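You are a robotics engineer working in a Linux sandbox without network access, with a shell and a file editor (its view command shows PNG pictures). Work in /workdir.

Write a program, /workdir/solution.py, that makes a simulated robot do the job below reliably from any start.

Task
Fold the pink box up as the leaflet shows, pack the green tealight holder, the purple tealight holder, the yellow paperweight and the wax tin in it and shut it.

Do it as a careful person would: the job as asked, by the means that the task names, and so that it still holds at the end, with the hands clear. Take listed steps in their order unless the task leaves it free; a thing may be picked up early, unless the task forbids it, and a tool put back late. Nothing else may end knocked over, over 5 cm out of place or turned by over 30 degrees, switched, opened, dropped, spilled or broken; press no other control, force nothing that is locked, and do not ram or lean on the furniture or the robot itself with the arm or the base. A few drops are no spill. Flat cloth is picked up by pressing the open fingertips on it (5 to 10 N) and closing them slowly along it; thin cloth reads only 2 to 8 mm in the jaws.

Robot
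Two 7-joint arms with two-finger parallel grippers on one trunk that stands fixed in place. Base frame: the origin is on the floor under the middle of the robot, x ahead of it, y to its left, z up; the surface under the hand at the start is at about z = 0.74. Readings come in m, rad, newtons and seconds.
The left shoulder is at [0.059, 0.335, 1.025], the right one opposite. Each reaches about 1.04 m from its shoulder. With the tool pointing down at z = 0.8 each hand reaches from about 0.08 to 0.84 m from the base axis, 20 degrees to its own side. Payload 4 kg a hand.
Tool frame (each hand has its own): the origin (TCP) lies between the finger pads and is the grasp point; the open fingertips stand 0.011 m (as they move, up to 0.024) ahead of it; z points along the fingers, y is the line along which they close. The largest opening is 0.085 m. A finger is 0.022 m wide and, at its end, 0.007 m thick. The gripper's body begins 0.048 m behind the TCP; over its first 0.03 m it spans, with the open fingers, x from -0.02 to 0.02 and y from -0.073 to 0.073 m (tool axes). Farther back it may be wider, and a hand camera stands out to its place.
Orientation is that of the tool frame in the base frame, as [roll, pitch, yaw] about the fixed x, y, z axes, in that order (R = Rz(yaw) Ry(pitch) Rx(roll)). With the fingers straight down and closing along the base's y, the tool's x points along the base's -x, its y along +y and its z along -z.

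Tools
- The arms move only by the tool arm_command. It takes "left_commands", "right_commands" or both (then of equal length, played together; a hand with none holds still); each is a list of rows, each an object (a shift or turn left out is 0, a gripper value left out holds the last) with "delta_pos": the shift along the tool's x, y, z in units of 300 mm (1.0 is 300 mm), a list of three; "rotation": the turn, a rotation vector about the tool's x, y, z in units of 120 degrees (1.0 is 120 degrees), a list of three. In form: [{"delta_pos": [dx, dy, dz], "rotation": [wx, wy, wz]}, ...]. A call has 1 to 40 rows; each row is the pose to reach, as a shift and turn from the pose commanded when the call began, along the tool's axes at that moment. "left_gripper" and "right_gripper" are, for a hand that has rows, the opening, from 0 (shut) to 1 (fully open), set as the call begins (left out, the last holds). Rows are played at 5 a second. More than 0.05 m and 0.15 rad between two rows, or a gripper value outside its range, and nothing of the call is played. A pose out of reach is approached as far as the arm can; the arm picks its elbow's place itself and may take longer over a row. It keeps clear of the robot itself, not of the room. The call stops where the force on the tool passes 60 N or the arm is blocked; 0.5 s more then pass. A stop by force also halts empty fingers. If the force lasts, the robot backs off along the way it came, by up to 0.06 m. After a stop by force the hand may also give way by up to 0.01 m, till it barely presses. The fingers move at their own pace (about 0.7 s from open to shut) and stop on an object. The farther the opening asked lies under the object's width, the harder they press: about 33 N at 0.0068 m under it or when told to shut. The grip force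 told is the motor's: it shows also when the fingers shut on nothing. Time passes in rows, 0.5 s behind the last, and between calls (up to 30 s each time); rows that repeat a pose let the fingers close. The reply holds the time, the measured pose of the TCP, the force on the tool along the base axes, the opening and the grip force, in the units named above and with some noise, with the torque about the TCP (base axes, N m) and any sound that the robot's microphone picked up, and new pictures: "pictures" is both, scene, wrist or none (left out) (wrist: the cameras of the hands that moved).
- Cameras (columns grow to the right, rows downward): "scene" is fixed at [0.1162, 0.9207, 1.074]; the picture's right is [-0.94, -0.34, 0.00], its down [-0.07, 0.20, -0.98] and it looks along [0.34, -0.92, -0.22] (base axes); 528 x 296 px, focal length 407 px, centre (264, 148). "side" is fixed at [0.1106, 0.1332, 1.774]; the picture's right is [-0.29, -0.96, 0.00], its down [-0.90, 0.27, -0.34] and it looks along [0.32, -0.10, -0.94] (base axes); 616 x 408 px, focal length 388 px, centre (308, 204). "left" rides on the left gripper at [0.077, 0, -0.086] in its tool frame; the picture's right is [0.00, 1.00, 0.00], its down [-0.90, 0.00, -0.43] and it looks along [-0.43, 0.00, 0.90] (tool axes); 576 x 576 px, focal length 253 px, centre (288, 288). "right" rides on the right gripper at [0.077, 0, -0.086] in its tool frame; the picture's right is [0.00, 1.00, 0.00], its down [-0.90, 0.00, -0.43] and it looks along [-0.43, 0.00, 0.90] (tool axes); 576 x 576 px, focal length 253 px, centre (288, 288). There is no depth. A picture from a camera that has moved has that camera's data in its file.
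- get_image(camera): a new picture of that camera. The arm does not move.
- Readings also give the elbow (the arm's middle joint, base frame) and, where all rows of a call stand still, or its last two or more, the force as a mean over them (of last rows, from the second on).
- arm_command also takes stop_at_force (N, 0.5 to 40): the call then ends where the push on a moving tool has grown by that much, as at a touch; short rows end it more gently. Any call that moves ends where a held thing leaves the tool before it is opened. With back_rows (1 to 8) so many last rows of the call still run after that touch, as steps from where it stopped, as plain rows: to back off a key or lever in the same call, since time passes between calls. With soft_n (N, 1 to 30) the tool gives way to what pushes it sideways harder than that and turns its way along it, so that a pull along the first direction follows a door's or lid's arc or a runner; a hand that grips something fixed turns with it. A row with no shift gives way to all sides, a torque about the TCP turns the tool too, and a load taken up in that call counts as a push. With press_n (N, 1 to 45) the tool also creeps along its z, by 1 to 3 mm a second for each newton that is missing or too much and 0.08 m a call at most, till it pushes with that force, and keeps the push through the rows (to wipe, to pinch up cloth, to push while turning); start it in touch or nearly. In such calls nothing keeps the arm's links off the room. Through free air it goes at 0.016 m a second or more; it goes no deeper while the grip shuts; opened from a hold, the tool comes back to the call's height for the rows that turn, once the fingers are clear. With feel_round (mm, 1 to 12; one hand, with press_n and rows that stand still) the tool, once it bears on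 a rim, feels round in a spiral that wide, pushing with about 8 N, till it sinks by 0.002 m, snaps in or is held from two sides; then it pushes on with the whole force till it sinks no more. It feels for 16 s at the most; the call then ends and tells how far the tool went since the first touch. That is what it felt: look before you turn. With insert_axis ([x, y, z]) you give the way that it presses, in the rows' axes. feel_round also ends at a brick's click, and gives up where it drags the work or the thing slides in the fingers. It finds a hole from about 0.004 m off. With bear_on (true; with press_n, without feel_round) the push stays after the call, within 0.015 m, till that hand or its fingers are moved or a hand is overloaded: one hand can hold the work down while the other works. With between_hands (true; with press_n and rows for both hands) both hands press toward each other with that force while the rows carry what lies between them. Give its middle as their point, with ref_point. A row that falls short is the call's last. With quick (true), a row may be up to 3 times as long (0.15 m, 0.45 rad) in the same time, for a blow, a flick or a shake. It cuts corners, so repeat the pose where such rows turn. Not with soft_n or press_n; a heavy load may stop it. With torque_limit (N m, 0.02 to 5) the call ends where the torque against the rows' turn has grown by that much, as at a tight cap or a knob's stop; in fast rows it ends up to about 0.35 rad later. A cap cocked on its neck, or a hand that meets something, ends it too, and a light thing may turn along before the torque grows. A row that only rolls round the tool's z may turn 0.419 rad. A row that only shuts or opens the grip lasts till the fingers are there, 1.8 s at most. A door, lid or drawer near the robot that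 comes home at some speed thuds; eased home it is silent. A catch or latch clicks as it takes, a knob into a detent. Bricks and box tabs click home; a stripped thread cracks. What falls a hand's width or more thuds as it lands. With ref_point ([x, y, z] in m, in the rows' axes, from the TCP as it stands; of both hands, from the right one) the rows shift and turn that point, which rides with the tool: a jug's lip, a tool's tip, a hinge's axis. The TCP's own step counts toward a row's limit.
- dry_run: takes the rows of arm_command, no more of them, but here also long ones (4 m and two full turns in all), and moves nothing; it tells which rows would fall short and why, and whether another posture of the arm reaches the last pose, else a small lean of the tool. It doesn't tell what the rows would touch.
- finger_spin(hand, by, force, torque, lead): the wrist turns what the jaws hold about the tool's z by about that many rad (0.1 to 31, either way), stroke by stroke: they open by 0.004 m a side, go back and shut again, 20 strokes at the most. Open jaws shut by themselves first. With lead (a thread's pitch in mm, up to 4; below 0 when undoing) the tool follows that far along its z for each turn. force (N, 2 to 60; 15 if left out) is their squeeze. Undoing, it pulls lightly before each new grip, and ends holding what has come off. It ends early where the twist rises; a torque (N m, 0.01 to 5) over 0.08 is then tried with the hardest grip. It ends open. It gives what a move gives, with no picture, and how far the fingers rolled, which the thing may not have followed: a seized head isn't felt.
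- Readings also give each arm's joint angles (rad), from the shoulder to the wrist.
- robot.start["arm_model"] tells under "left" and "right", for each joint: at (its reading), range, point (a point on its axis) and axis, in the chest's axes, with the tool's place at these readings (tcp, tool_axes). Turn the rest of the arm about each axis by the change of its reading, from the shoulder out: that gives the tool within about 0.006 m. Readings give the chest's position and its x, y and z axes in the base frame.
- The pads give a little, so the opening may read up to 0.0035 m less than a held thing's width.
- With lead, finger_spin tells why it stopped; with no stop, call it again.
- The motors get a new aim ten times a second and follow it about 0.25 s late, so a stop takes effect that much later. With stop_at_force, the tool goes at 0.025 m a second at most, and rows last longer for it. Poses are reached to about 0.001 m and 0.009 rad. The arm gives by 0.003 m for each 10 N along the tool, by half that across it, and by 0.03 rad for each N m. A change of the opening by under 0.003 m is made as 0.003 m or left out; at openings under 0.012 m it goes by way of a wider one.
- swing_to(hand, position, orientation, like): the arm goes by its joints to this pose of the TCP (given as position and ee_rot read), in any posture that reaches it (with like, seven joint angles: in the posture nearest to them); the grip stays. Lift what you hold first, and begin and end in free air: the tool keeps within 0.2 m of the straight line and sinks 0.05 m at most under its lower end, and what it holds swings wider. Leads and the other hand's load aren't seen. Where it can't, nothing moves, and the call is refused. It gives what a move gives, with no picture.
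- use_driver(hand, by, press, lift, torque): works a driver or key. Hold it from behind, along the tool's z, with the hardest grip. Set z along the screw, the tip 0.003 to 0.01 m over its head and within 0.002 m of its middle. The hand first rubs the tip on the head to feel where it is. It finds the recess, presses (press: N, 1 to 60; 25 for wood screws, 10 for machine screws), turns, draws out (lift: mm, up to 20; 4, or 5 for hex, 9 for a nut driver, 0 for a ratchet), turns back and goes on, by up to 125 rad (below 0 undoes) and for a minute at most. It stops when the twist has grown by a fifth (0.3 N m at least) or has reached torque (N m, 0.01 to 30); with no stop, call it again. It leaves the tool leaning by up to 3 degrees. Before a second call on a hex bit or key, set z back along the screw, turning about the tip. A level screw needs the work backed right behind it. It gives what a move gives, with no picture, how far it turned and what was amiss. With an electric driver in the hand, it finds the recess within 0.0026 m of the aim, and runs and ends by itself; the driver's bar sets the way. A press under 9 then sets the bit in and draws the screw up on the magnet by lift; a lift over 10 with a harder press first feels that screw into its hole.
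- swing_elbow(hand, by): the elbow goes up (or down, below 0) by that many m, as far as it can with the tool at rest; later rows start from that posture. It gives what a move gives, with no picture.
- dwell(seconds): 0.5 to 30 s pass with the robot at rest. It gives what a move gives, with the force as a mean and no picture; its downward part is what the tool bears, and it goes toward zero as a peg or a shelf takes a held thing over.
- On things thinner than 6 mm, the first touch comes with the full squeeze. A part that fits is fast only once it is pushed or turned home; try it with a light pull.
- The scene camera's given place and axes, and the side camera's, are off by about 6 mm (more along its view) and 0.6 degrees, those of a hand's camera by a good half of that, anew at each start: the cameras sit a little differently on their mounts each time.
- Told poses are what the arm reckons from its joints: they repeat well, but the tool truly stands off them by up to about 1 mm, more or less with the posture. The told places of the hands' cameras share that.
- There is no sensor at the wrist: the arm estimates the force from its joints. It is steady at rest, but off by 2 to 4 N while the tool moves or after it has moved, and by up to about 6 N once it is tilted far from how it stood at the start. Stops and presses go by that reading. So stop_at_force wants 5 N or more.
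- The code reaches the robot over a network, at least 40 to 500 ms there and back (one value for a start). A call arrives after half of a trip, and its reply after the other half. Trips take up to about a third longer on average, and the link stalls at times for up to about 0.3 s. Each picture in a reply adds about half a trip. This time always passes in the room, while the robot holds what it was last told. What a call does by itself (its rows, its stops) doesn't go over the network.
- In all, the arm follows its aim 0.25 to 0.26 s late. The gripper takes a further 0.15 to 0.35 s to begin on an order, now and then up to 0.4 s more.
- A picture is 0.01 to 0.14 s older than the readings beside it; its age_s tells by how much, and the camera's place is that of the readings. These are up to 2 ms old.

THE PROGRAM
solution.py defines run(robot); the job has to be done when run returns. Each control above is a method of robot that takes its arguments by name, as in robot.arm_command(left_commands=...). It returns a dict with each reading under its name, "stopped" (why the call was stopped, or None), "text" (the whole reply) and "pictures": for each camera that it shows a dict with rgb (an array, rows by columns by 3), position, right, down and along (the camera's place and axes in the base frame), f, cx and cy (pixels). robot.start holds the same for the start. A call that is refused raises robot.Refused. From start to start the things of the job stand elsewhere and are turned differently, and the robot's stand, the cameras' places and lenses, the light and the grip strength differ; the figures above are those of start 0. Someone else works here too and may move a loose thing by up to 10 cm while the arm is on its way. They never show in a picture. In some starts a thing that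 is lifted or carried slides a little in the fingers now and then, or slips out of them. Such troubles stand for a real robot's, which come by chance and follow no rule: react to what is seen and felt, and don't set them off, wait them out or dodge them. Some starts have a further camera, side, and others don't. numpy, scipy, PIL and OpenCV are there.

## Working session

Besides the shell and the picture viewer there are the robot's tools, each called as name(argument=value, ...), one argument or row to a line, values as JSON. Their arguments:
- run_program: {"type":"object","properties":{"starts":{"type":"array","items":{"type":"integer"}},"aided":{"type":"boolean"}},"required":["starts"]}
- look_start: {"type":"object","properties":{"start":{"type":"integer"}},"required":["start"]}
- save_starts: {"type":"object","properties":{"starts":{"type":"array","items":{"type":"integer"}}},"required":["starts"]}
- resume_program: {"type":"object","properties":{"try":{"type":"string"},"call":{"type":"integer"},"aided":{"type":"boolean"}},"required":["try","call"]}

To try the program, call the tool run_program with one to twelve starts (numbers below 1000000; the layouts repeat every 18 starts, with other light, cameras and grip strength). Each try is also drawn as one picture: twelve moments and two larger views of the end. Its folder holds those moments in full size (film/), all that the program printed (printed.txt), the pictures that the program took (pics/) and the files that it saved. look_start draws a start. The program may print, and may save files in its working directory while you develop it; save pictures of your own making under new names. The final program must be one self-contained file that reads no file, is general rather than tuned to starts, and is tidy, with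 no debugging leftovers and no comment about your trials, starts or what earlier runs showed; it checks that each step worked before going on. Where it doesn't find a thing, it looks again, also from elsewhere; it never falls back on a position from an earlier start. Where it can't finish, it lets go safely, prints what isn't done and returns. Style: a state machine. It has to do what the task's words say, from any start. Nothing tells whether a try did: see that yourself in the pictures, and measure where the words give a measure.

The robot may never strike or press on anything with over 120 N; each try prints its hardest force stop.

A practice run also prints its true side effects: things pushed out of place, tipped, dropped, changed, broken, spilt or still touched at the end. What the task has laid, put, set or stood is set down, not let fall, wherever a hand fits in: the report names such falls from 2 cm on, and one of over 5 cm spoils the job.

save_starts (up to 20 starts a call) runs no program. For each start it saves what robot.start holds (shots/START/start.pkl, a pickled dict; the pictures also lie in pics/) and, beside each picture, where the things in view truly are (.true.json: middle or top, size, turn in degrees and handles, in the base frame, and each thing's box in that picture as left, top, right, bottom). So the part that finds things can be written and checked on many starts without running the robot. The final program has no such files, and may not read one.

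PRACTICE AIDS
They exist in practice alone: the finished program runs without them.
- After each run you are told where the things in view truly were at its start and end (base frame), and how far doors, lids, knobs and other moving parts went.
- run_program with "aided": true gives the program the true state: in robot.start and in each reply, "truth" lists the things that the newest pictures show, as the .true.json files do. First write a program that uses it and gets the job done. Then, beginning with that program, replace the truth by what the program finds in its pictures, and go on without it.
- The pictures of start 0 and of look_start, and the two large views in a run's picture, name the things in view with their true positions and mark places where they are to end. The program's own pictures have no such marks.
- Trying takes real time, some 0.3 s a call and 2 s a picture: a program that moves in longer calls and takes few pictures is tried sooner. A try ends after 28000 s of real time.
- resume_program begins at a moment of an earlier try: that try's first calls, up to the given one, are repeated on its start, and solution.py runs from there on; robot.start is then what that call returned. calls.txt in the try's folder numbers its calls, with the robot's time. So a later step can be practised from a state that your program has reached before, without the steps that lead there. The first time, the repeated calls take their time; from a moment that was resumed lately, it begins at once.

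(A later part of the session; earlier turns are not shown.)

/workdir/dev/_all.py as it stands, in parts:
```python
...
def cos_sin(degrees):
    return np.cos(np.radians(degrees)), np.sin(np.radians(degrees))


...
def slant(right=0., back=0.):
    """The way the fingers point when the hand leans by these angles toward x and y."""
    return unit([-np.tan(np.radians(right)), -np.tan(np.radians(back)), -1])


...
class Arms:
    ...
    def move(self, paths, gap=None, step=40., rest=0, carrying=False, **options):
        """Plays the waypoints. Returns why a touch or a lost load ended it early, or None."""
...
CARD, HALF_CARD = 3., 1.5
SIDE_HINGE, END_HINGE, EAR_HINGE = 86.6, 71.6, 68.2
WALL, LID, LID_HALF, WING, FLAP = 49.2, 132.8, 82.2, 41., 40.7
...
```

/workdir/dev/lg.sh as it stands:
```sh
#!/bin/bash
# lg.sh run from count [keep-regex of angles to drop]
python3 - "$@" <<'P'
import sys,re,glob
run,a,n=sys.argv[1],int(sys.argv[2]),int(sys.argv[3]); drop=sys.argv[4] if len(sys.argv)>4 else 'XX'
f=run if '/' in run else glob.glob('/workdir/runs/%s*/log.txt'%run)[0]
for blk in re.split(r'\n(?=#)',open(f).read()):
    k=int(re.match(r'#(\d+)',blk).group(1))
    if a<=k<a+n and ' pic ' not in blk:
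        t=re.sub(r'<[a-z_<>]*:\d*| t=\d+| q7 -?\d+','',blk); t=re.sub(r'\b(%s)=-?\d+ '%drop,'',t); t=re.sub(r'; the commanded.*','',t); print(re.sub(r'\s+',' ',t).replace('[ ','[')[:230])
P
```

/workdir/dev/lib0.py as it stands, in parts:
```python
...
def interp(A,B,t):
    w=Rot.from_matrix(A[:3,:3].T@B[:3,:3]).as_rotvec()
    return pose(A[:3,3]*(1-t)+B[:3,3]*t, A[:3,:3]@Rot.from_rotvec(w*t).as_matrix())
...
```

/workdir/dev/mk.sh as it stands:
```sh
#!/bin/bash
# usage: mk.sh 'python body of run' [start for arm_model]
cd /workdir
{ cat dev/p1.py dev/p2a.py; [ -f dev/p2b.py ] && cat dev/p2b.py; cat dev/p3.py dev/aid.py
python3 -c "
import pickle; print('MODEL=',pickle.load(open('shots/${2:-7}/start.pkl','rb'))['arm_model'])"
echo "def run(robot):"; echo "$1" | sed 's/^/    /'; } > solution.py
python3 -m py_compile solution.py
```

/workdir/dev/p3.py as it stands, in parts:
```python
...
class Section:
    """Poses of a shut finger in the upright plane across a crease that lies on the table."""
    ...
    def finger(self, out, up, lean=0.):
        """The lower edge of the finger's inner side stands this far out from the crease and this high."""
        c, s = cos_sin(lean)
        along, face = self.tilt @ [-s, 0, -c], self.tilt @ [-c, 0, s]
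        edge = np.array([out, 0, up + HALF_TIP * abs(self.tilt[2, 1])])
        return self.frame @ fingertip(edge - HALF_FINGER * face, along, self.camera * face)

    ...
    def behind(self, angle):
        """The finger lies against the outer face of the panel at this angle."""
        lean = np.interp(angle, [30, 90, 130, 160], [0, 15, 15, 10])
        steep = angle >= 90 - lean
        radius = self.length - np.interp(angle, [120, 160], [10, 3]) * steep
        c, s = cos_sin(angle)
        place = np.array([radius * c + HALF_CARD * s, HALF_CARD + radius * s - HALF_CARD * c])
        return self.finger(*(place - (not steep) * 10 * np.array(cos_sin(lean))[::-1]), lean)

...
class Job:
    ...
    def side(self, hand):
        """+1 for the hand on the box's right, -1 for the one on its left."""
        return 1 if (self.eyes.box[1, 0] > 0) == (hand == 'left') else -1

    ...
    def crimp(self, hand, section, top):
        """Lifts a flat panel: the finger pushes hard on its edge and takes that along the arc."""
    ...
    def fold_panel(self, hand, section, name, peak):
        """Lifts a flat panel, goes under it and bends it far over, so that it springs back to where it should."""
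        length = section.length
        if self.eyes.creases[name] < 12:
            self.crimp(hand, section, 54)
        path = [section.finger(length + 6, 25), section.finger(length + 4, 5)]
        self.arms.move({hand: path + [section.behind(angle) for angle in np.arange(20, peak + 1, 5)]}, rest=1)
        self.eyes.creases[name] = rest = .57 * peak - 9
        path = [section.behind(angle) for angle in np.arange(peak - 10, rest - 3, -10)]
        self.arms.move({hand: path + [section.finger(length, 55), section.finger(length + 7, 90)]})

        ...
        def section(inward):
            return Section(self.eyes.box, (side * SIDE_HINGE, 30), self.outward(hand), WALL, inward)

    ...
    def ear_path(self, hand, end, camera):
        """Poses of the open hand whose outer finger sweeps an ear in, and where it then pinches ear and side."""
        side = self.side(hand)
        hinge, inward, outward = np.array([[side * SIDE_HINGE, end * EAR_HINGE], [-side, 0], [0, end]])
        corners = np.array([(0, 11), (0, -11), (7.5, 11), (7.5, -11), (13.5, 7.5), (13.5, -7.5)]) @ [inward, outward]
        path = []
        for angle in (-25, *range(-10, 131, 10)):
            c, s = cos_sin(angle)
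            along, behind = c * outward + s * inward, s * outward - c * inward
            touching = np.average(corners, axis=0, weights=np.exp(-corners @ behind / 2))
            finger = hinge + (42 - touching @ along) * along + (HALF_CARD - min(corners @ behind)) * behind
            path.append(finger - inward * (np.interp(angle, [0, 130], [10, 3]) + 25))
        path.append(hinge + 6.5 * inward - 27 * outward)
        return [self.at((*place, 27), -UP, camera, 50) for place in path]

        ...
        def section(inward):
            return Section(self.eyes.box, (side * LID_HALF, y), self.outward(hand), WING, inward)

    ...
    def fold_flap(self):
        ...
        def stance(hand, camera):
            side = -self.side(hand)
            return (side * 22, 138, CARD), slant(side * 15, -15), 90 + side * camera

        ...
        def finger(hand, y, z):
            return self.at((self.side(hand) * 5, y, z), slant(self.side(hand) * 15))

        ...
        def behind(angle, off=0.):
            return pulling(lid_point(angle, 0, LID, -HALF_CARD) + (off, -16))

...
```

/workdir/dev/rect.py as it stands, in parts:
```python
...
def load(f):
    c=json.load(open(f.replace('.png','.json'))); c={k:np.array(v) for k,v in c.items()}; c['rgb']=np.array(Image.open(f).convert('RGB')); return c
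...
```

View /workdir/runs/036_start7/film.png

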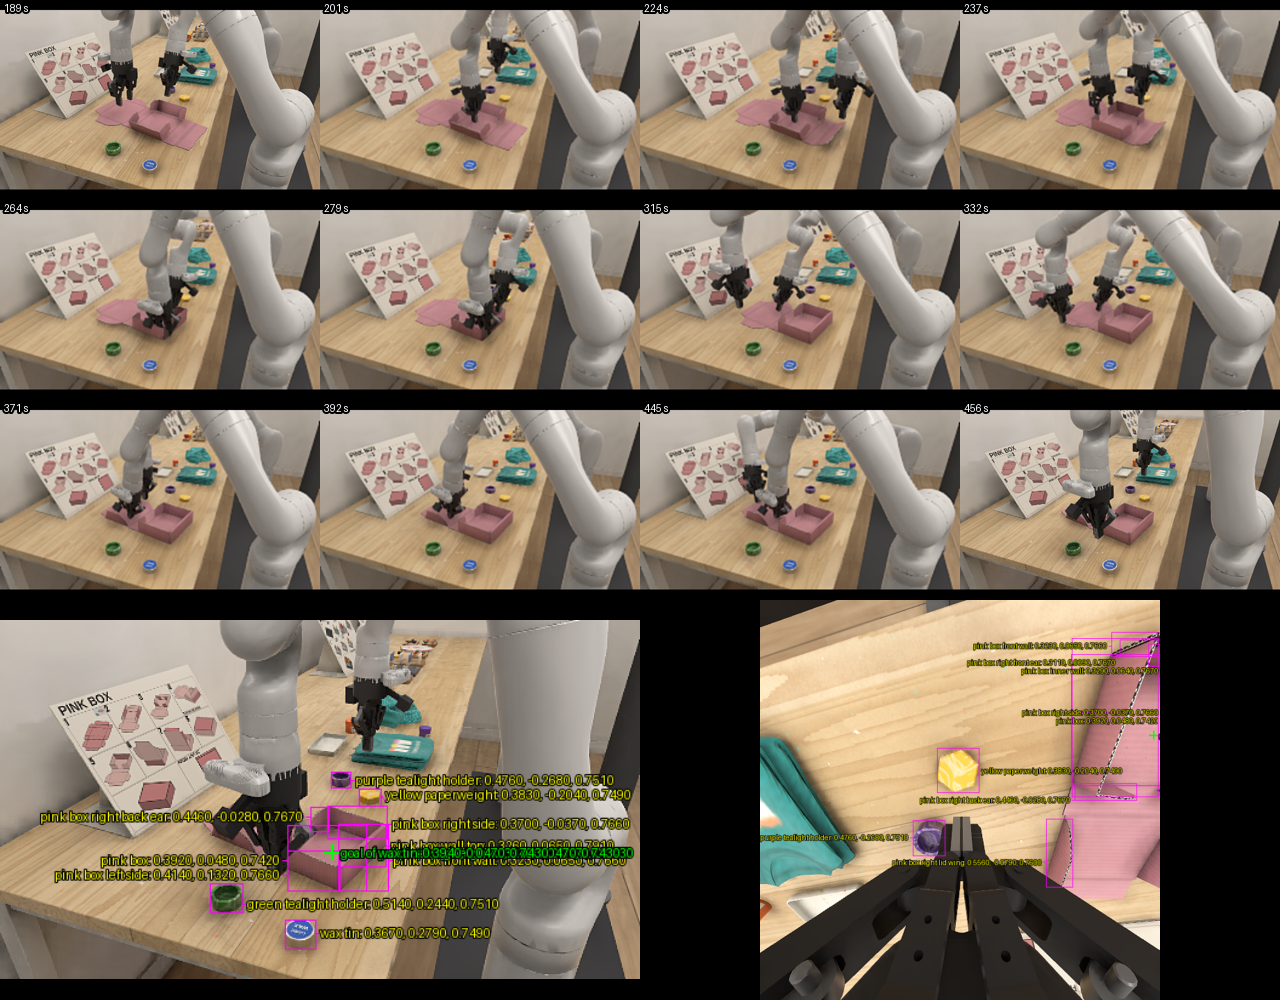

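```bash
cd /workdir; python3 - <<'E'
s=open('dev/p3.py').read()
s=s.replace("""        return self.finger(*(place - (not steep) * 10 * np.array(cos_sin(lean))[::-1]), lean)""",
"""        overlap = 0 if steep else np.interp(angle, [40, 70], [16, 10])
        return self.finger(*(place - overlap * np.array(cos_sin(lean))[::-1]), lean)""")
s=s.replace("self.crimp(hand, section, 54)","self.crimp(hand, section, 66)")
s=s.replace("""section.finger(length + 4, 5)]
        self.arms.move({hand: path + [section.behind(angle) for angle in np.arange(20, peak + 1, 5)]}, rest=1)""",
"""section.finger(length + 4, 4)]
        self.arms.move({hand: path + [section.behind(angle) for angle in np.arange(30, peak + 1, 5)]}, rest=1)""")
s=s.replace("""            side = self.side(hand)
            return Section(self.eyes.box, (side * 10, END_HINGE + WALL + LID), 90, FLAP, True, side * tilt)""",
"""            return Section(self.eyes.box, (0, END_HINGE + WALL + LID), 90, FLAP, True, self.side(hand) * tilt)""")
s=s.replace("return (side * 22, 138, CARD), slant(side * 15, -15), 90 + side * camera","return (0, 138, CARD), slant(side * 15, -15), 90 + side * camera")
open('dev/p3.py','w').write(s)
E
bash dev/mk.sh 'dev_run(robot,9,14,MODEL,tries=1)'
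```

```text
(no output)
```

resume_program(
  try="036_start7",
  call=199,
  aided=true,
)

```text
start 7: the program ran to its end; ended at 543 s after 68 calls; force stops 0; side effects: none; picture: runs/037_start7/film.png
truly, at the start (base frame, m): pink box middle [0.427, 0.036, 0.741], turned -103.0 degrees; green tealight holder middle [0.514, 0.244, 0.751], turned 124.0 degrees; pink box inside top [0.429, 0.035, 0.743], turned -103.0 degrees; purple tealight holder middle [0.476, -0.268, 0.751], turned -67.0 degrees; yellow paperweight middle [0.383, -0.204, 0.749], turned 157.0 degrees; wax tin middle [0.367, 0.279, 0.749], turned -1.0 degrees; pink box right back ear middle [0.495, -0.094, 0.741], turned to 0.0 degrees (shut 90.0, open 0.0); pink box right lid wing middle [0.59, -0.106, 0.741], turned to 0.0 degrees (shut 90.0, open 0.0); pink box left side middle [0.453, 0.144, 0.741], turned to 0.0 degrees (shut 90.0, open 0.0); pink box left front ear middle [0.358, 0.166, 0.741], turned to -0.0 degrees (shut 90.0, open 0.0); pink box left back ear middle [0.546, 0.122, 0.741], turned to 0.0 degrees (shut 90.0, open 0.0); pink box right side middle [0.402, -0.073, 0.741], turned to 0.0 degrees (shut 90.0, open 0.0); pink box back wall middle [0.521, 0.014, 0.741], turned to -0.0 degrees (shut 90.0, open 0.0); pink box lid middle [0.61, -0.007, 0.741], turned to 0.0 degrees (shut 90.0, open 0.0); pink box left lid wing middle [0.635, 0.09, 0.741], turned to 0.0 degrees (shut 90.0, open 0.0); pink box lid flap middle [0.694, -0.027, 0.741], turned to 0.0 degrees (shut 90.0, open 0.0)
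truly, at the end (base frame, m): pink box middle [0.393, 0.044, 0.741], turned -104.0 degrees; green tealight holder middle [0.414, 0.004, 0.754], turned 36.0 degrees; pink box inside top [0.395, 0.044, 0.743], turned -104.0 degrees; purple tealight holder middle [0.476, -0.268, 0.751], turned -67.0 degrees; yellow paperweight middle [0.383, -0.204, 0.749], turned 157.0 degrees; wax tin middle [0.367, 0.279, 0.749], turned -1.0 degrees; pink box right lid wing middle [0.534, -0.074, 0.817], turned to 90.0 degrees (shut 90.0, open 0.0); pink box lid flap middle [0.618, -0.01, 0.852], turned to 55.2 degrees (shut 90.0, open 0.0); pink box left side middle [0.413, 0.129, 0.766], turned to 88.8 degrees (shut 90.0, open 0.0); pink box lid middle [0.56, 0.004, 0.799], turned to 0.1 degrees (shut 90.0, open 0.0); pink box left front ear middle [0.34, 0.116, 0.767], turned to 89.8 degrees (shut 90.0, open 0.0); pink box right back ear middle [0.447, -0.03, 0.767], turned to 87.6 degrees (shut 90.0, open 0.0); pink box left back ear middle [0.475, 0.086, 0.767], turned to 86.4 degrees (shut 90.0, open 0.0); pink box right side middle [0.373, -0.04, 0.766], turned to 88.8 degrees (shut 90.0, open 0.0); pink box wall top middle [0.326, 0.06, 0.791], turned to 83.3 degrees (shut 90.0, open 0.0); pink box back wall middle [0.483, 0.022, 0.754], turned to 29.9 degrees (shut 90.0, open 0.0)
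truly, parts that move: pink box right back ear turns from 90 (shut) to 0 (open) degrees: 0 at the start, 0 to 87.6 on the way, 87.6 at the end; pink box right lid wing turns from 90 (shut) to 0 (open) degrees: 0 at the start, 0 to 171.1 on the way, 90 at the end; pink box left side turns from 90 (shut) to 0 (open) degrees: 0 at the start, 0 to 92 on the way, 88.8 at the end; pink box left front ear turns from 90 (shut) to 0 (open) degrees: -0 at the start, -0 to 90 on the way, 89.8 at the end; pink box left back ear turns from 90 (shut) to 0 (open) degrees: 0 at the start, 0 to 86.4 on the way, 86.4 at the end; pink box right side turns from 90 (shut) to 0 (open) degrees: 0 at the start, 0 to 92 on the way, 88.8 at the end; pink box back wall turns from 90 (shut) to 0 (open) degrees: -0 at the start, -1.3 to 59 on the way, 29.9 at the end; pink box lid turns from 90 (shut) to 0 (open) degrees: 0 at the start, -0.1 to 5 on the way, 0.1 at the end
9 #24 t=454  
10 #43 t=500 Ls=89 Rs=89 LF=90 RF=90 LB=86 RB=88 fw=89 top=83 in=96 bw=30 lid=1 flap=55 Lw=89 Rw=90 [0.393, 0.044, 0.741] -104.0 0 
11 #61 t=529  
  !#62 travel:315<reach_for:847<pack:797 right hand out of reach, approached as far as the arm can: row 32 (row 32: joint 5, 7 at its end (1 is at the shoulder); short by 0.003 m and 0.105 ra
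  !#63 travel:315<reach_for:847<pack:797 right hand out of reach, approached as far as the arm can: row 1 (row 1: joint 5, 7 at its end (1 is at the shoulder); short by 0.003 m and 0.122 rad)
  !#64 arrive:325<travel:316<reach_for:847 right hand out of reach, approached as far as the arm can: row 1 (row 1: joint 5, 7 at its end (1 is at the shoulder); short by 0.003 m and 0.14 rad)
  !#65 arrive:325<travel:316<reach_for:847 right hand out of reach, approached as far as the arm can: row 1 (row 1: joint 5, 7 at its end (1 is at the shoulder); short by 0.003 m and 0.14 rad)
  !#66 arrive:325<travel:316<reach_for:847 right hand out of reach, approached as far as the arm can: row 1 (row 1: joint 5, 7 at its end (1 is at the shoulder); short by 0.003 m and 0.14 rad)
12 pack the purple tealight holder #66 TROUBLE the right hand does not get where it should Ls=89 Rs=89 LF=90 RF=90 LB=86 RB=88 fw=89 top=83 in=96 bw=30 flap=55 Lw=89 Rw=90 [0.393, 0.044, 0.741] -104.0 0
```

```bash
cd /workdir; sed -i 's/ q7 %.0f'"'"'%(h\[0\],len(k\[h+'"'"'_commands'"'"'\]),np.round(moved(B@T,\[0,0,tip_ahead(g)\]),1),np.round(B\[:3,:3\]@rep\[h+'"'"'_force'"'"'\]).astype(int),g,np.degrees(rep\[h+'"'"'_joint angles'"'"'\]\[6\]))/ q%s'"'"'%(h[0],len(k[h+'"'"'_commands'"'"']),np.round(moved(B@T,[0,0,tip_ahead(g)]),1),np.round(B[:3,:3]@rep[h+'"'"'_force'"'"']).astype(int),g,np.round(np.degrees(rep[h+'"'"'_joint angles'"'"'])).astype(int))/' dev/aid.py; grep -n ' q%s' dev/aid.py | cut -c1-80
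sed -i "s/| q7 -?\\\\d+'/| q7 -?\\\\d+'+('' if len(sys.argv)>5 else r'| q\\\\[[^]]*\\\\]')/" dev/lg.sh; grep -n 'q7' dev/lg.sh | cut -c1-140
bash dev/lg.sh 037 25 40 'Ls|Rs|LF|RF|LB|RB|fw|top|in|Lw|Rw'; grep -o '| r[0-9]* .* q7 -*[0-9]*' runs/037_start7/log.txt | sed 's/.*q7//' | tr '\n' ' '; grep -A3 '^#62' runs/037_start7/log.txt | tail -2
```

```text
37:                out+=' | %s%d %s F%s g%.1f q%s'%(h[0],len(k[h+'_commands']),n
10:        t=re.sub(r'<[a-z_<>]*:\d*| t=\d+| q7 -?\d+'+('' if len(sys.argv)>5 else r'| q\[[^]]*\]'),'',blk); t=re.sub(r'\b(%s)=-?\d+ '%drop,
#25 travel:315 | r13 [39.6 -19.6 92.6] F[1 -1 2] g0.0 flap=55 [0.393, 0.045, 0.742] -104.0 0
#27 approach:473 | r1 [39.6 -19.7 92.6] F[1 -1 2] g0.0 flap=55 [0.393, 0.045, 0.742] -104.0 0
#28 bear:479 | r2 [40. -19.7 14. ] F[1 -1 1] g0.0 flap=55 [0.393, 0.045, 0.742] -104.0 0
#29 bear:483 | r9 [40.1 -19.5 6.9] F[-2 1 42] g0.0 flap=55 [0.393, 0.045, 0.741] -104.0 0
#30 travel:315 | l25 [-30.5 269.1 88.5] F[0 0 0] g50.0 flap=55 [0.393, 0.045, 0.741] -104.0 0
#32 approach:473 | l1 [-30.5 269. 88.3] F[0 1 0] g50.0 flap=55 [0.393, 0.045, 0.741] -104.0 0
#33 raise_back:782 | l2 [-30.1 269.4 14. ] F[0 1 0] g50.0 flap=55 [0.393, 0.045, 0.741] -104.0 0
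#34 raise_back:783 | l2 [-30.3 252. 15.5] F[0 3 0] g50.3 flap=60 [0.393, 0.045, 0.741] -104.0 0
#35 raise_back:784 | l5 [-30.6 252.8 15.3] F[-2 -2 3] g3.1 flap=94 [0.393, 0.045, 0.741] -104.0 0
#36 raise_back:789 | l40 [-29.6 150.5 176. ] F[2 0 -2] g3.1 bw=59 lid=5 flap=48 [0.393, 0.044, 0.741] -104.0 0
#37 raise_back:789 | l5 [-29.8 191.1 149.6] F[2 0 -1] g3.1 bw=59 lid=3 flap=56 [0.393, 0.044, 0.741] -104.0 0
#38 grip:258 | l4 [-30.3 191.1 150.4] F[1 0 -1] g34.0 bw=59 lid=1 flap=56 [0.393, 0.044, 0.741] -104.0 0
#39 raise_back:791 | l2 [-30. 172.9 218.7] F[1 0 -2] g34.0 bw=30 lid=1 flap=56 [0.393, 0.044, 0.741] -104.0 0
#41 let_go:497 | r4 [39.4 -20.3 13.4] F[2 -1 1] g0.0 bw=30 lid=1 flap=56 [0.393, 0.044, 0.741] -104.0 0
#42 lift:262 | l3 [-30.5 173.2 217.7] F[1 -1 -2] g34.0 | r3 [39.5 -20. 109.2] F[1 0 0] g0.0 bw=30 lid=1 flap=55 [0.393, 0.044, 0.741] -104.0 0
#43 retreat:506 | l25 [-242.3 -59.4 125.9] F[1 0 0] g34.0 | r25 [242.5 59.7 125.6] F[1 0 0] g0.0 bw=30 lid=1 flap=55 [0.393, 0.044, 0.741] -104.0 0
#44 travel:315 | l6 [-224. 68.7 71.4] F[0 0 0] g72.1 bw=30 flap=55 [0.393, 0.044, 0.741] -104.0 0
#46 reach_for:852 | l1 [-223.7 69.3 40.9] F[1 0 0] g72.1 bw=30 flap=55 [0.393, 0.044, 0.741] -104.0 0
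#47 pack:798 | l2 [-224.2 69.5 11.6] F[-1 0 0] g72.1 bw=30 flap=55 [0.393, 0.044, 0.741] -104.0 0
#48 pack:799 | l6 [-223.6 69.6 6.3] F[-1 1 0] g51.3 bw=30 flap=55 [0.393, 0.044, 0.741] -104.0 0
#49 carry:808 | l2 [-223.6 69.5 42.2] F[0 1 -1] g51.3 bw=30 flap=55 [0.393, 0.044, 0.741] -104.0 0
#50 carry:808 | l4 [-165.3 0.2 42.6] F[1 0 -1] g51.3 bw=30 flap=55 [0.393, 0.044, 0.741] -104.0 0
#51 carry:808 | l12 [-165.3 0.4 42.2] F[1 2 0] g51.3 bw=30 flap=55 [0.393, 0.044, 0.741] -104.0 0
#52 carry:808 | l10 [32. 28.6 69.5] F[0 0 -1] g51.3 bw=30 flap=55 [0.393, 0.044, 0.741] -104.0 0
#54 carry:808 | l3 [33.1 28.6 20.5] F[1 1 0] g51.3 bw=30 flap=55 [0.393, 0.044, 0.741] -104.0 0
#55 pack:822 | l6 [32.2 28.9 9. ] F[0 0 6] g51.3 bw=30 flap=55 [0.393, 0.044, 0.741] -104.0 0
#56 pack:823 | l1 [32.3 29. 9.2] F[1 0 2] g51.3 bw=30 flap=55 [0.393, 0.044, 0.741] -104.0 0
#57 grip:258 | l4 [31.7 30. 9.7] F[0 1 0] g57.5 bw=30 flap=55 [0.393, 0.044, 0.741] -104.0 0
#58 lift:262 | l3 [32.2 29.6 99.9] F[1 -1 0] g57.5 bw=30 flap=55 [0.393, 0.044, 0.741] -104.0 0
#60 lift:262 | l1 [31.9 29.2 110.2] F[0 1 0] g57.5 bw=30 flap=55 [0.393, 0.044, 0.741] -104.0 0
#61 retreat:506 | l12 [-242.4 -60.5 130.1] F[0 -1 0] g57.5 bw=30 flap=55 [0.393, 0.044, 0.741] -104.0 0
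#62 travel:315 | r40 [271. 123.9 99.3] F[3 -1 -1] g72.4 bw=30 flap=55 [0.393, 0.044, 0.741] -104.0 0 ! right hand out of reach, approached as far as the arm can: row 32 (row 32: joint 5, 7 at its end (1 is at the shoulder); short 
#63 travel:315 | r6 [271.1 124. 99.3] F[3 -1 -1] g72.4 bw=30 flap=55 [0.393, 0.044, 0.741] -104.0 0 ! right hand out of reach, approached as far as the arm can: row 1 (row 1: joint 5, 7 at its end (1 is at the shoulder); short by 
#64 arrive:325 | r15 [271.1 124. 99.3] F[3 0 -1] g72.4 bw=30 flap=55 [0.393, 0.044, 0.741] -104.0 0 ! right hand out of reach, approached as far as the arm can: row 1 (row 1: joint 5, 7 at its end (1 is at the shoulder); short by 
 132  132  132  131  132  130  129  127  129  131  137  133  133  120  157  157  147  158  156  99  -33  175  175  175  175  175  175  168    ! right hand out of reach, approached as far as the arm can: row 32 (row 32: joint 5, 7 at its end (1 is at the shoulder); short by 0.003 m and 0.105 rad)
#63 t=537 travel:315<reach_for:847<pack:797 | r6 [271.1 124.   99.3] F[ 3 -1 -1] g72.4 q7 175
```

```bash
cd /workdir
bash dev/mk.sh 'job=dev_run(robot,10,10,MODEL,tries=1); a=job.arms
for h in HANDS:
    print(h,np.round(np.degrees(a.now[h+"_joint angles"])),a.now[h+"_elbow"],a.now[h+"_position"],a.present_roll(h),a.roll(h,a.pose(h)))
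for h,y in (("left",1),("right",-1)):
    like=list(MODEL[h]["at"]); like[6]=0
    rep=robot.swing_to(hand=h,position=[.45,.29*y,.96],orientation=[np.pi,0,0],like=like); a.take(rep); a.aim[h]=a.pose(h)
    print(rep["text"][:900]); print(a.present_roll(h),a.roll(h,a.pose(h)))
    a.move({h:raised(a.aim[h],-150)}); print(np.round(np.degrees(a.now[h+"_joint angles"])),a.now[h+"_elbow"])
    a.move({h:shifted(a.aim[h],[-100,0,0])}); print(np.round(np.degrees(a.now[h+"_joint angles"])),a.now[h+"_elbow"])
    a.move({h:shifted(a.aim[h],[100,0,150])}); print(np.round(np.degrees(a.now[h+"_joint angles"])),a.now[h+"_elbow"])
print(robot.dry_run(left_commands=[{"rotation":[0,0,.5]},{"rotation":[0,0,1.4]},{"delta_pos":[1.5,0,0],"rotation":[0,0,1.4]}]))
'
```

```text
(no output)
```

resume_program(
  try="037_start7",
  call=223,
  aided=true,
)

```text
start 7: the program crashed; ended at 512 s after 26 calls; force stops 0; side effects: none; picture: runs/038_start7/film.png
truly, at the start (base frame, m): pink box middle [0.427, 0.036, 0.741], turned -103.0 degrees; green tealight holder middle [0.514, 0.244, 0.751], turned 124.0 degrees; pink box inside top [0.429, 0.035, 0.743], turned -103.0 degrees; purple tealight holder middle [0.476, -0.268, 0.751], turned -67.0 degrees; yellow paperweight middle [0.383, -0.204, 0.749], turned 157.0 degrees; wax tin middle [0.367, 0.279, 0.749], turned -1.0 degrees; pink box right back ear middle [0.495, -0.094, 0.741], turned to 0.0 degrees (shut 90.0, open 0.0); pink box right lid wing middle [0.59, -0.106, 0.741], turned to 0.0 degrees (shut 90.0, open 0.0); pink box left side middle [0.453, 0.144, 0.741], turned to 0.0 degrees (shut 90.0, open 0.0); pink box left front ear middle [0.358, 0.166, 0.741], turned to -0.0 degrees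 (shut 90.0, open 0.0); pink box left back ear middle [0.546, 0.122, 0.741], turned to 0.0 degrees (shut 90.0, open 0.0); pink box right side middle [0.402, -0.073, 0.741], turned to 0.0 degrees (shut 90.0, open 0.0); pink box back wall middle [0.521, 0.014, 0.741], turned to -0.0 degrees (shut 90.0, open 0.0); pink box lid middle [0.61, -0.007, 0.741], turned to 0.0 degrees (shut 90.0, open 0.0); pink box left lid wing middle [0.635, 0.09, 0.741], turned to 0.0 degrees (shut 90.0, open 0.0); pink box lid flap middle [0.694, -0.027, 0.741], turned to 0.0 degrees (shut 90.0, open 0.0)
truly, at the end (base frame, m): pink box middle [0.393, 0.044, 0.741], turned -103.0 degrees; green tealight holder middle [0.514, 0.244, 0.751], turned 124.0 degrees; pink box inside top [0.394, 0.044, 0.743], turned -103.0 degrees; purple tealight holder middle [0.476, -0.268, 0.751], turned -67.0 degrees; yellow paperweight middle [0.383, -0.204, 0.749], turned 157.0 degrees; wax tin middle [0.367, 0.279, 0.749], turned -1.0 degrees; pink box right lid wing middle [0.534, -0.074, 0.817], turned to 90.0 degrees (shut 90.0, open 0.0); pink box right side middle [0.372, -0.04, 0.766], turned to 88.8 degrees (shut 90.0, open 0.0); pink box right back ear middle [0.446, -0.03, 0.767], turned to 87.6 degrees (shut 90.0, open 0.0); pink box left side middle [0.413, 0.129, 0.766], turned to 88.8 degrees (shut 90.0, open 0.0); pink box left lid wing middle [0.572, 0.086, 0.817], turned to 89.3 degrees (shut 90.0, open 0.0); pink box back wall middle [0.483, 0.023, 0.754], turned to 30.0 degrees (shut 90.0, open 0.0); pink box left back ear middle [0.475, 0.086, 0.767], turned to 86.4 degrees (shut 90.0, open 0.0); pink box left front ear middle [0.34, 0.116, 0.767], turned to 89.8 degrees (shut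 90.0, open 0.0); pink box lid middle [0.56, 0.004, 0.799], turned to 0.1 degrees (shut 90.0, open 0.0); pink box wall top middle [0.326, 0.06, 0.791], turned to 83.3 degrees (shut 90.0, open 0.0)
truly, parts that move: pink box right back ear turns from 90 (shut) to 0 (open) degrees: 0 at the start, 0 to 87.6 on the way, 87.6 at the end; pink box right lid wing turns from 90 (shut) to 0 (open) degrees: 0 at the start, 0 to 90 on the way, 90 at the end; pink box left side turns from 90 (shut) to 0 (open) degrees: 0 at the start, 0 to 88.8 on the way, 88.8 at the end; pink box left front ear turns from 90 (shut) to 0 (open) degrees: -0 at the start, -0 to 89.8 on the way, 89.8 at the end; pink box left back ear turns from 90 (shut) to 0 (open) degrees: 0 at the start, 0 to 86.4 on the way, 86.4 at the end; pink box right side turns from 90 (shut) to 0 (open) degrees: 0 at the start, 0 to 88.8 on the way, 88.8 at the end; pink box back wall turns from 90 (shut) to 0 (open) degrees: -0 at the start, -0.2 to 59.5 on the way, 30 at the end; pink box lid turns from 90 (shut) to 0 (open) degrees: 0 at the start, -0.1 to 4.7 on the way, 0.1 at the end
10 #21 t=500 Ls=89 Rs=89 LF=90 RF=90 LB=86 RB=88 fw=89 top=83 in=96 bw=30 lid=2 flap=55 Lw=89 Rw=90 [0.393, 0.044, 0.741] -103.0 0 
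[('gre', [-221.0, 73.0, 11.0], 0), ('pur', [286.0, 151.0, 11.0], 0), ('yel', [245.0, 46.0, 9.0], 0), ('wax', [-222.0, -78.0, 9.0], 0)]
left [-12.  18. -22. 120.  10.  44.  88.] [0.184, 0.3612, 1.426] [0.3924, 0.2948, 0.8905] 87.89172577306829 86.13865212663063
right [ 66.  28.  63. 118. 148. -52. -33.] [0.1509, -0.1482, 1.393] [0.3928, -0.2048, 0.8902] 33.17425633807466 -145.46768460601987
t: 506.7
left_position: [0.4507, 0.2897, 0.9594]
left_ee_rot: [3.138, 0.002, -0.005]
left_force: [-0.5, -0.6, -0.2]
left_ft_torque: [-0.03, -0.12, -0.02]
left_opening: 0.034
left_finger_force: 0.1
left_joint angles: [-0.431, 0.382, -0.714, 1.787, 0.276, 1.075, -0.375]
left_elbow: [0.1959, 0.4002, 1.4169]
right_position: [0.3928, -0.2047, 0.8901]
right_ee_rot: [3.136, 0.002, 2.306]
right_force: [-0.7, -1.2, -0.9]
right_ft_torque: [0.28, 0.08, 0.09]
right_opening: 0.0
right_finger_force: 20.2
right_joint angles: [1.154, 0.49, 1.1, 2.066, 2.58, -0.913, -0.578]
right_elbow: [0.15, -0.1482, 1.393]
chest position: [-0.0002, 0.0, 1.0248]
chest axes: [[1.0, 0.0, 0.0], [0.0, 1.0, 0.0], [0.0, 0.0, 1.0]]
-21.48591731740587 -22.7731541820624
[-16.  36. -31. 114.  30.  37. -34.] [0.2928, 0.4039, 1.367]
[-14.  27. -29. 133.  31.  26. -39.] [0.2431, 0.384, 1.4001]
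[-25.  22. -41. 103.  16.  61. -22.] [0.1961, 0.4002, 1.417]
Traceback (most recent call last):
  File "solution.py", line 1032, in run
    rep=robot.swing_to(hand=h,position=[.45,.29*y,.96],orientation=[np.pi,0,0],like=like); a.take(rep); a.aim[h]=a.pose(h)
Refused: it found no way there; nothing moved
```

```bash
cd /workdir; bash dev/lg.sh 038 1 24 'Ls|Rs|LF|RF|LB|RB|fw|top|in|Lw|Rw|flap|bw|lid' q | sed 's/ F\[[^]]*\]//g; s/\[0\.39.*//'; python3 -c "
import pickle,numpy as np
np.set_printoptions(suppress=True,precision=3,linewidth=200)
M=pickle.load(open('shots/7/start.pkl','rb'))['arm_model']
for h in M: print(h,np.degrees(M[h]['at']),np.degrees(M[h]['range']).tolist())
for s in range(18):
    M=pickle.load(open('shots/%d/start.pkl'%s,'rb'))['arm_model']; print(s,np.round(np.degrees(M['left']['at'])),np.round(np.degrees(M['right']['at'])))"
```

```text
#3 travel:315 | r13 [39.7 -20.1 92. ] g0.0 q[-3 39 -58 123 63 21 157] 
#5 approach:473 | r1 [40.1 -20.5 92.1] g0.0 q[-3 39 -58 123 63 21 157] 
#6 bear:479 | r2 [40.3 -19.9 13.1] g0.0 q[32 38 -6 127 70 -13 147] 
#7 bear:483 | r9 [40.7 -19.9 6.7] g0.0 q[38 39 3 130 61 -21 157] 
#8 travel:315 | l25 [-29.4 267.5 90.3] g50.0 q[22 58 -19 50 20 69 66] 
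#10 approach:473 | l1 [-29.6 267.5 90.7] g50.0 q[22 58 -19 50 20 69 66] 
#11 raise_back:782 | l2 [-29.7 267.8 16.9] g50.0 q[22 63 -18 54 21 61 65] 
#12 raise_back:783 | l2 [-29.7 250.1 18.3] g50.3 q[21 61 -18 60 21 57 63] 
#13 raise_back:784 | l5 [-29.9 252.3 16.9] g3.1 q[21 61 -18 59 21 58 63] 
#14 raise_back:789 | l40 [-29. 148.9 177.9] g3.1 q[25 27 -15 97 25 38 49] 
#15 raise_back:789 | l5 [-29.5 189.5 152. ] g3.1 q[22 37 -18 82 21 49 57] 
#16 grip:258 | l4 [-29.3 188.6 152.1] g34.0 q[22 38 -18 82 21 49 57] 
#17 raise_back:791 | l2 [-30.3 170.8 220.7] g34.0 q[21 32 -20 79 19 58 59] 
#19 let_go:497 | r4 [41.5 -21. 13. ] g0.0 q[37 38 1 129 63 -19 155] 
#20 lift:262 | l3 [-27.1 171.8 219.7] g34.0 q[21 32 -20 79 19 58 59] | r3 [40.5 -21. 109.8] g0.0 q[41 22 6 126 118 -21 97] 
#21 retreat:506 | l25 [-243.3 -56.7 127.1] g34.0 q[-12 18 -22 120 10 44 88] | r25 [243.4 56.1 126. ] g0.0 q[66 28 63 118 148 -52 -33] 
#22 run:1034 | l4 [-251.7 0.5 46.4] g34.0 q[-16 36 -31 114 30 37 -34] 
#23 run:1035 | l3 [-229.2 -96.9 46.2] g34.0 q[-14 27 -29 133 31 26 -39] 
#24 run:1036 | l5 [-251.2 1.6 196.3] g34.0 q[-25 22 -41 103 16 61 -22] 
left [-29.57  27.46 -59.39  88.78  24.01  77.64 147.57] [[-175.00021824019274, 175.00021824019274], [-125.99972168501448, 125.99972168501448], [-175.00021824019274, 175.00021824019274], [2.000195662801704, 145.00014808714283], [-175.00021824019274, 175.00021824019274], [-117.00027359689463, 117.00027359689463], [-175.00021824019274, 175.00021824019274]]
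right [ -6.58  31.12 -44.52  76.01  21.57  81.38 143.11] [[-175.00021824019274, 175.00021824019274], [-125.99972168501448, 125.99972168501448], [-175.00021824019274, 175.00021824019274], [2.000195662801704, 145.00014808714283], [-175.00021824019274, 175.00021824019274], [-117.00027359689463, 117.00027359689463], [-175.00021824019274, 175.00021824019274]]
0 [ -8.  17. -24.  83.   7.  82. 164.] [ 16.  22. -23.  75.   8.  85. 142.]
1 [ 12.  37. -29.  72.  18.  75. 140.] [-51.  35. -90.  90.  35.  90. 141.]
2 [ 25.  38. -17.  48.  10.  95. 143.] [  31.   32.   53.   81.  -25.   80. -157.]
3 [ -8.  21. -29.  85.  11.  77. 158.] [  1.  21. -40.  80.  13.  83. 140.]
4 [  1.   9. -21.  90.   3.  81. 157.] [ -0.  20. -39.  85.  13.  80. 141.]
5 [-27.  24. -55.  84.  20.  82. 152.] [  5.  35. -34.  75.  19.  76. 141.]
6 [ -8.  31. -43.  82.  21.  76. 144.] [-23.  34. -59.  90.  30.  73. 140.]
7 [-30.  27. -59.  89.  24.  78. 148.] [ -7.  31. -45.  76.  22.  81. 143.]
8 [ -8.  14. -37.  89.   8.  80. 150.] [-24.  27. -53.  88.  22.  76. 148.]
9 [-36.  42. -67.  85.  39.  79. 147.] [ -1.  20. -41.  81.  13.  84. 141.]
10 [-26.  27. -58.  83.  24.  82. 147.] [-13.  17. -47.  88.  13.  81. 145.]
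11 [-18.  31. -52.  87.  25.  74. 143.] [ -9.  29. -46.  76.  21.  83. 145.]
12 [-31.  39. -77.  85.  38.  86. 134.] [-37.  31. -76.  84.  30.  88. 143.]
13 [-19.  30. -54.  84.  24.  79. 144.] [-13.  33. -49.  86.  25.  73. 141.]
14 [-23.  36. -69.  81.  34.  85. 135.] [-10.  31. -47.  80.  23.  78. 143.]
15 [-16.  27. -43.  89.  19.  72. 150.] [-34.  34. -76.  85.  33.  86. 139.]
16 [-11.  30. -43.  87.  21.  72. 146.] [-11.  33. -47.  84.  25.  73. 141.]
17 [-14.  19. -52.  85.  15.  83. 142.] [-26.  27. -54.  90.  22.  75. 149.]
```

```bash
cd /workdir; bash dev/mk.sh 'job=dev_run(robot,99,0,MODEL,tries=1); a=job.arms
def show(t,h): print(t,h,"t=%.1f"%a.now["t"],np.round(np.degrees(a.now[h+"_joint angles"])),np.round(a.now[h+"_elbow"],2),np.round(a.now[h+"_position"],3),round(a.present_roll(h)),round(a.roll(h,a.pose(h))))
def home(h,z=.93):
    try:
        a.take(robot.swing_to(hand=h,position=[.45,.29 if h=="left" else -.25,z],orientation=[np.pi,0,0],like=[0,.4,0,1.9,0,.9,0])); a.aim[h]=a.pose(h)
    except robot.Refused as e: print("refused",e)
    show("home",h)
h="right"; show("start",h); home(h); home("left")
hover=job.resting((50,-20,90),slant(25),0)
a.travel(h,hover,job.height(90)); show("hover",h)
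r=robot.swing_elbow(hand=h,by=.3); a.take(r); print([l for l in r["text"].split("\n") if not l.startswith(("left","right","chest"))]); show("elbow",h)
a.move({h:raised(hover,-75)}); show("down",h)
a.take(robot.swing_elbow(hand=h,by=.3)); show("elbow",h)
a.move({h:hover}); show("up",h)
job.retreat(h); show("parked",h)
r=robot.dry_run(left_commands=[{"rotation":[0,0,.5]},{"rotation":[0,0,1.4]},{"rotation":[0,0,1.6]},{"delta_pos":[2,0,0],"rotation":[0,0,1.4]}]); print(list(r),r["text"])
r=robot.dry_run(left_commands=[{"rotation":[0,0,.5]}]); print(r["text"])
'
```

```text
(no output)
```

resume_program(
  try="038_start7",
  call=243,
  aided=true,
)

```text
start 7: the program ran to its end; ended at 522 s after 13 calls; force stops 0; side effects: none; picture: runs/039_start7/film.png
truly, at the start (base frame, m): pink box middle [0.427, 0.036, 0.741], turned -103.0 degrees; green tealight holder middle [0.514, 0.244, 0.751], turned 124.0 degrees; pink box inside top [0.429, 0.035, 0.743], turned -103.0 degrees; purple tealight holder middle [0.476, -0.268, 0.751], turned -67.0 degrees; yellow paperweight middle [0.383, -0.204, 0.749], turned 157.0 degrees; wax tin middle [0.367, 0.279, 0.749], turned -1.0 degrees; pink box right back ear middle [0.495, -0.094, 0.741], turned to 0.0 degrees (shut 90.0, open 0.0); pink box right lid wing middle [0.59, -0.106, 0.741], turned to 0.0 degrees (shut 90.0, open 0.0); pink box left side middle [0.453, 0.144, 0.741], turned to 0.0 degrees (shut 90.0, open 0.0); pink box left front ear middle [0.358, 0.166, 0.741], turned to -0.0 degrees (shut 90.0, open 0.0); pink box left back ear middle [0.546, 0.122, 0.741], turned to 0.0 degrees (shut 90.0, open 0.0); pink box right side middle [0.402, -0.073, 0.741], turned to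 0.0 degrees (shut 90.0, open 0.0); pink box back wall middle [0.521, 0.014, 0.741], turned to -0.0 degrees (shut 90.0, open 0.0); pink box lid middle [0.61, -0.007, 0.741], turned to 0.0 degrees (shut 90.0, open 0.0); pink box left lid wing middle [0.635, 0.09, 0.741], turned to 0.0 degrees (shut 90.0, open 0.0); pink box lid flap middle [0.694, -0.027, 0.741], turned to 0.0 degrees (shut 90.0, open 0.0)
truly, at the end (base frame, m): pink box middle [0.393, 0.044, 0.741], turned -103.0 degrees; green tealight holder middle [0.514, 0.244, 0.751], turned 124.0 degrees; pink box inside top [0.394, 0.044, 0.743], turned -103.0 degrees; purple tealight holder middle [0.476, -0.268, 0.751], turned -67.0 degrees; yellow paperweight middle [0.383, -0.204, 0.749], turned 157.0 degrees; wax tin middle [0.367, 0.279, 0.749], turned -1.0 degrees; pink box right lid wing middle [0.534, -0.074, 0.817], turned to 90.0 degrees (shut 90.0, open 0.0); pink box right side middle [0.372, -0.04, 0.766], turned to 88.8 degrees (shut 90.0, open 0.0); pink box right back ear middle [0.446, -0.03, 0.767], turned to 87.6 degrees (shut 90.0, open 0.0); pink box left side middle [0.413, 0.129, 0.766], turned to 88.8 degrees (shut 90.0, open 0.0); pink box left back ear middle [0.475, 0.086, 0.767], turned to 86.4 degrees (shut 90.0, open 0.0); pink box left front ear middle [0.34, 0.116, 0.767], turned to 89.8 degrees (shut 90.0, open 0.0); pink box left lid wing middle [0.572, 0.086, 0.817], turned to 89.3 degrees (shut 90.0, open 0.0); pink box back wall middle [0.483, 0.023, 0.754], turned to 30.0 degrees (shut 90.0, open 0.0); pink box lid middle [0.56, 0.004, 0.799], turned to 0.1 degrees (shut 90.0, open 0.0); pink box wall top middle [0.326, 0.06, 0.791], turned to 83.3 degrees (shut 90.0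, open 0.0)
truly, parts that move: pink box right back ear turns from 90 (shut) to 0 (open) degrees: 0 at the start, 0 to 87.6 on the way, 87.6 at the end; pink box right lid wing turns from 90 (shut) to 0 (open) degrees: 0 at the start, 0 to 90 on the way, 90 at the end; pink box left side turns from 90 (shut) to 0 (open) degrees: 0 at the start, 0 to 88.8 on the way, 88.8 at the end; pink box left front ear turns from 90 (shut) to 0 (open) degrees: -0 at the start, -0 to 89.8 on the way, 89.8 at the end; pink box left back ear turns from 90 (shut) to 0 (open) degrees: 0 at the start, 0 to 86.4 on the way, 86.4 at the end; pink box right side turns from 90 (shut) to 0 (open) degrees: 0 at the start, 0 to 88.8 on the way, 88.8 at the end; pink box back wall turns from 90 (shut) to 0 (open) degrees: -0 at the start, -0.2 to 59.5 on the way, 30 at the end; pink box lid turns from 90 (shut) to 0 (open) degrees: 0 at the start, -0.1 to 4.7 on the way, 0.1 at the end
[('gre', [-222.0, 73.0, 11.0], 0), ('pur', [285.0, 151.0, 11.0], 0), ('yel', [244.0, 46.0, 9.0], 0), ('wax', [-223.0, -78.0, 9.0], 0)]
start right t=494.3 [ 41.  22.   6. 126. 118. -21.  97.] [ 0.18 -0.23  1.41] [ 0.361 -0.     0.872] -97 84
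home right t=503.4 [ 10.  20.  -2. 105.   1.  55. -12.] [ 0.2  -0.31  1.42] [ 0.451 -0.25   0.93 ] 12 13
home left t=507.7 [  5.  19.  -1. 107.   0.  54.  -6.] [0.2  0.32 1.42] [0.451 0.29  0.93 ] -6 -7
hover right t=511.4 [ 33.  25.  -4. 124. -51.  18. -93.] [ 0.21 -0.24  1.41] [ 0.362 -0.001  0.855] 93 95
['t: 512.5']
elbow right t=512.5 [ 33.  25.  -5. 124. -51.  18. -92.] [ 0.21 -0.24  1.41] [ 0.362 -0.001  0.856] 92 95
down right t=513.8 [ 14.  42. -32. 126. -60.  -5. -78.] [ 0.33 -0.27  1.34] [ 0.362 -0.     0.78 ] 78 -109
elbow right t=515.9 [  16.   41.  -28.  126.  -37.   -3. -101.] [ 0.32 -0.26  1.35] [ 0.362 -0.     0.781] 101 -97
up right t=517.1 [  25.   26.  -16.  124.  -37.   15. -105.] [ 0.23 -0.26  1.4 ] [ 0.362 -0.001  0.856] 105 109
parked right t=521.1 [  30.   19.   12.  118.   -5.   44. -118.] [ 0.18 -0.27  1.42] [ 0.392 -0.206  0.889] 118 120
['stopped', 'text', 'left hand would fall short', 'truth', 'pictures'] left hand would fall short: row 4 (row 4: joint 4, 7 at its end (1 is at the shoulder); short by 0.287 m and 0.192 rad; no clear posture reaches the last pose from here)
every row is in reach
```

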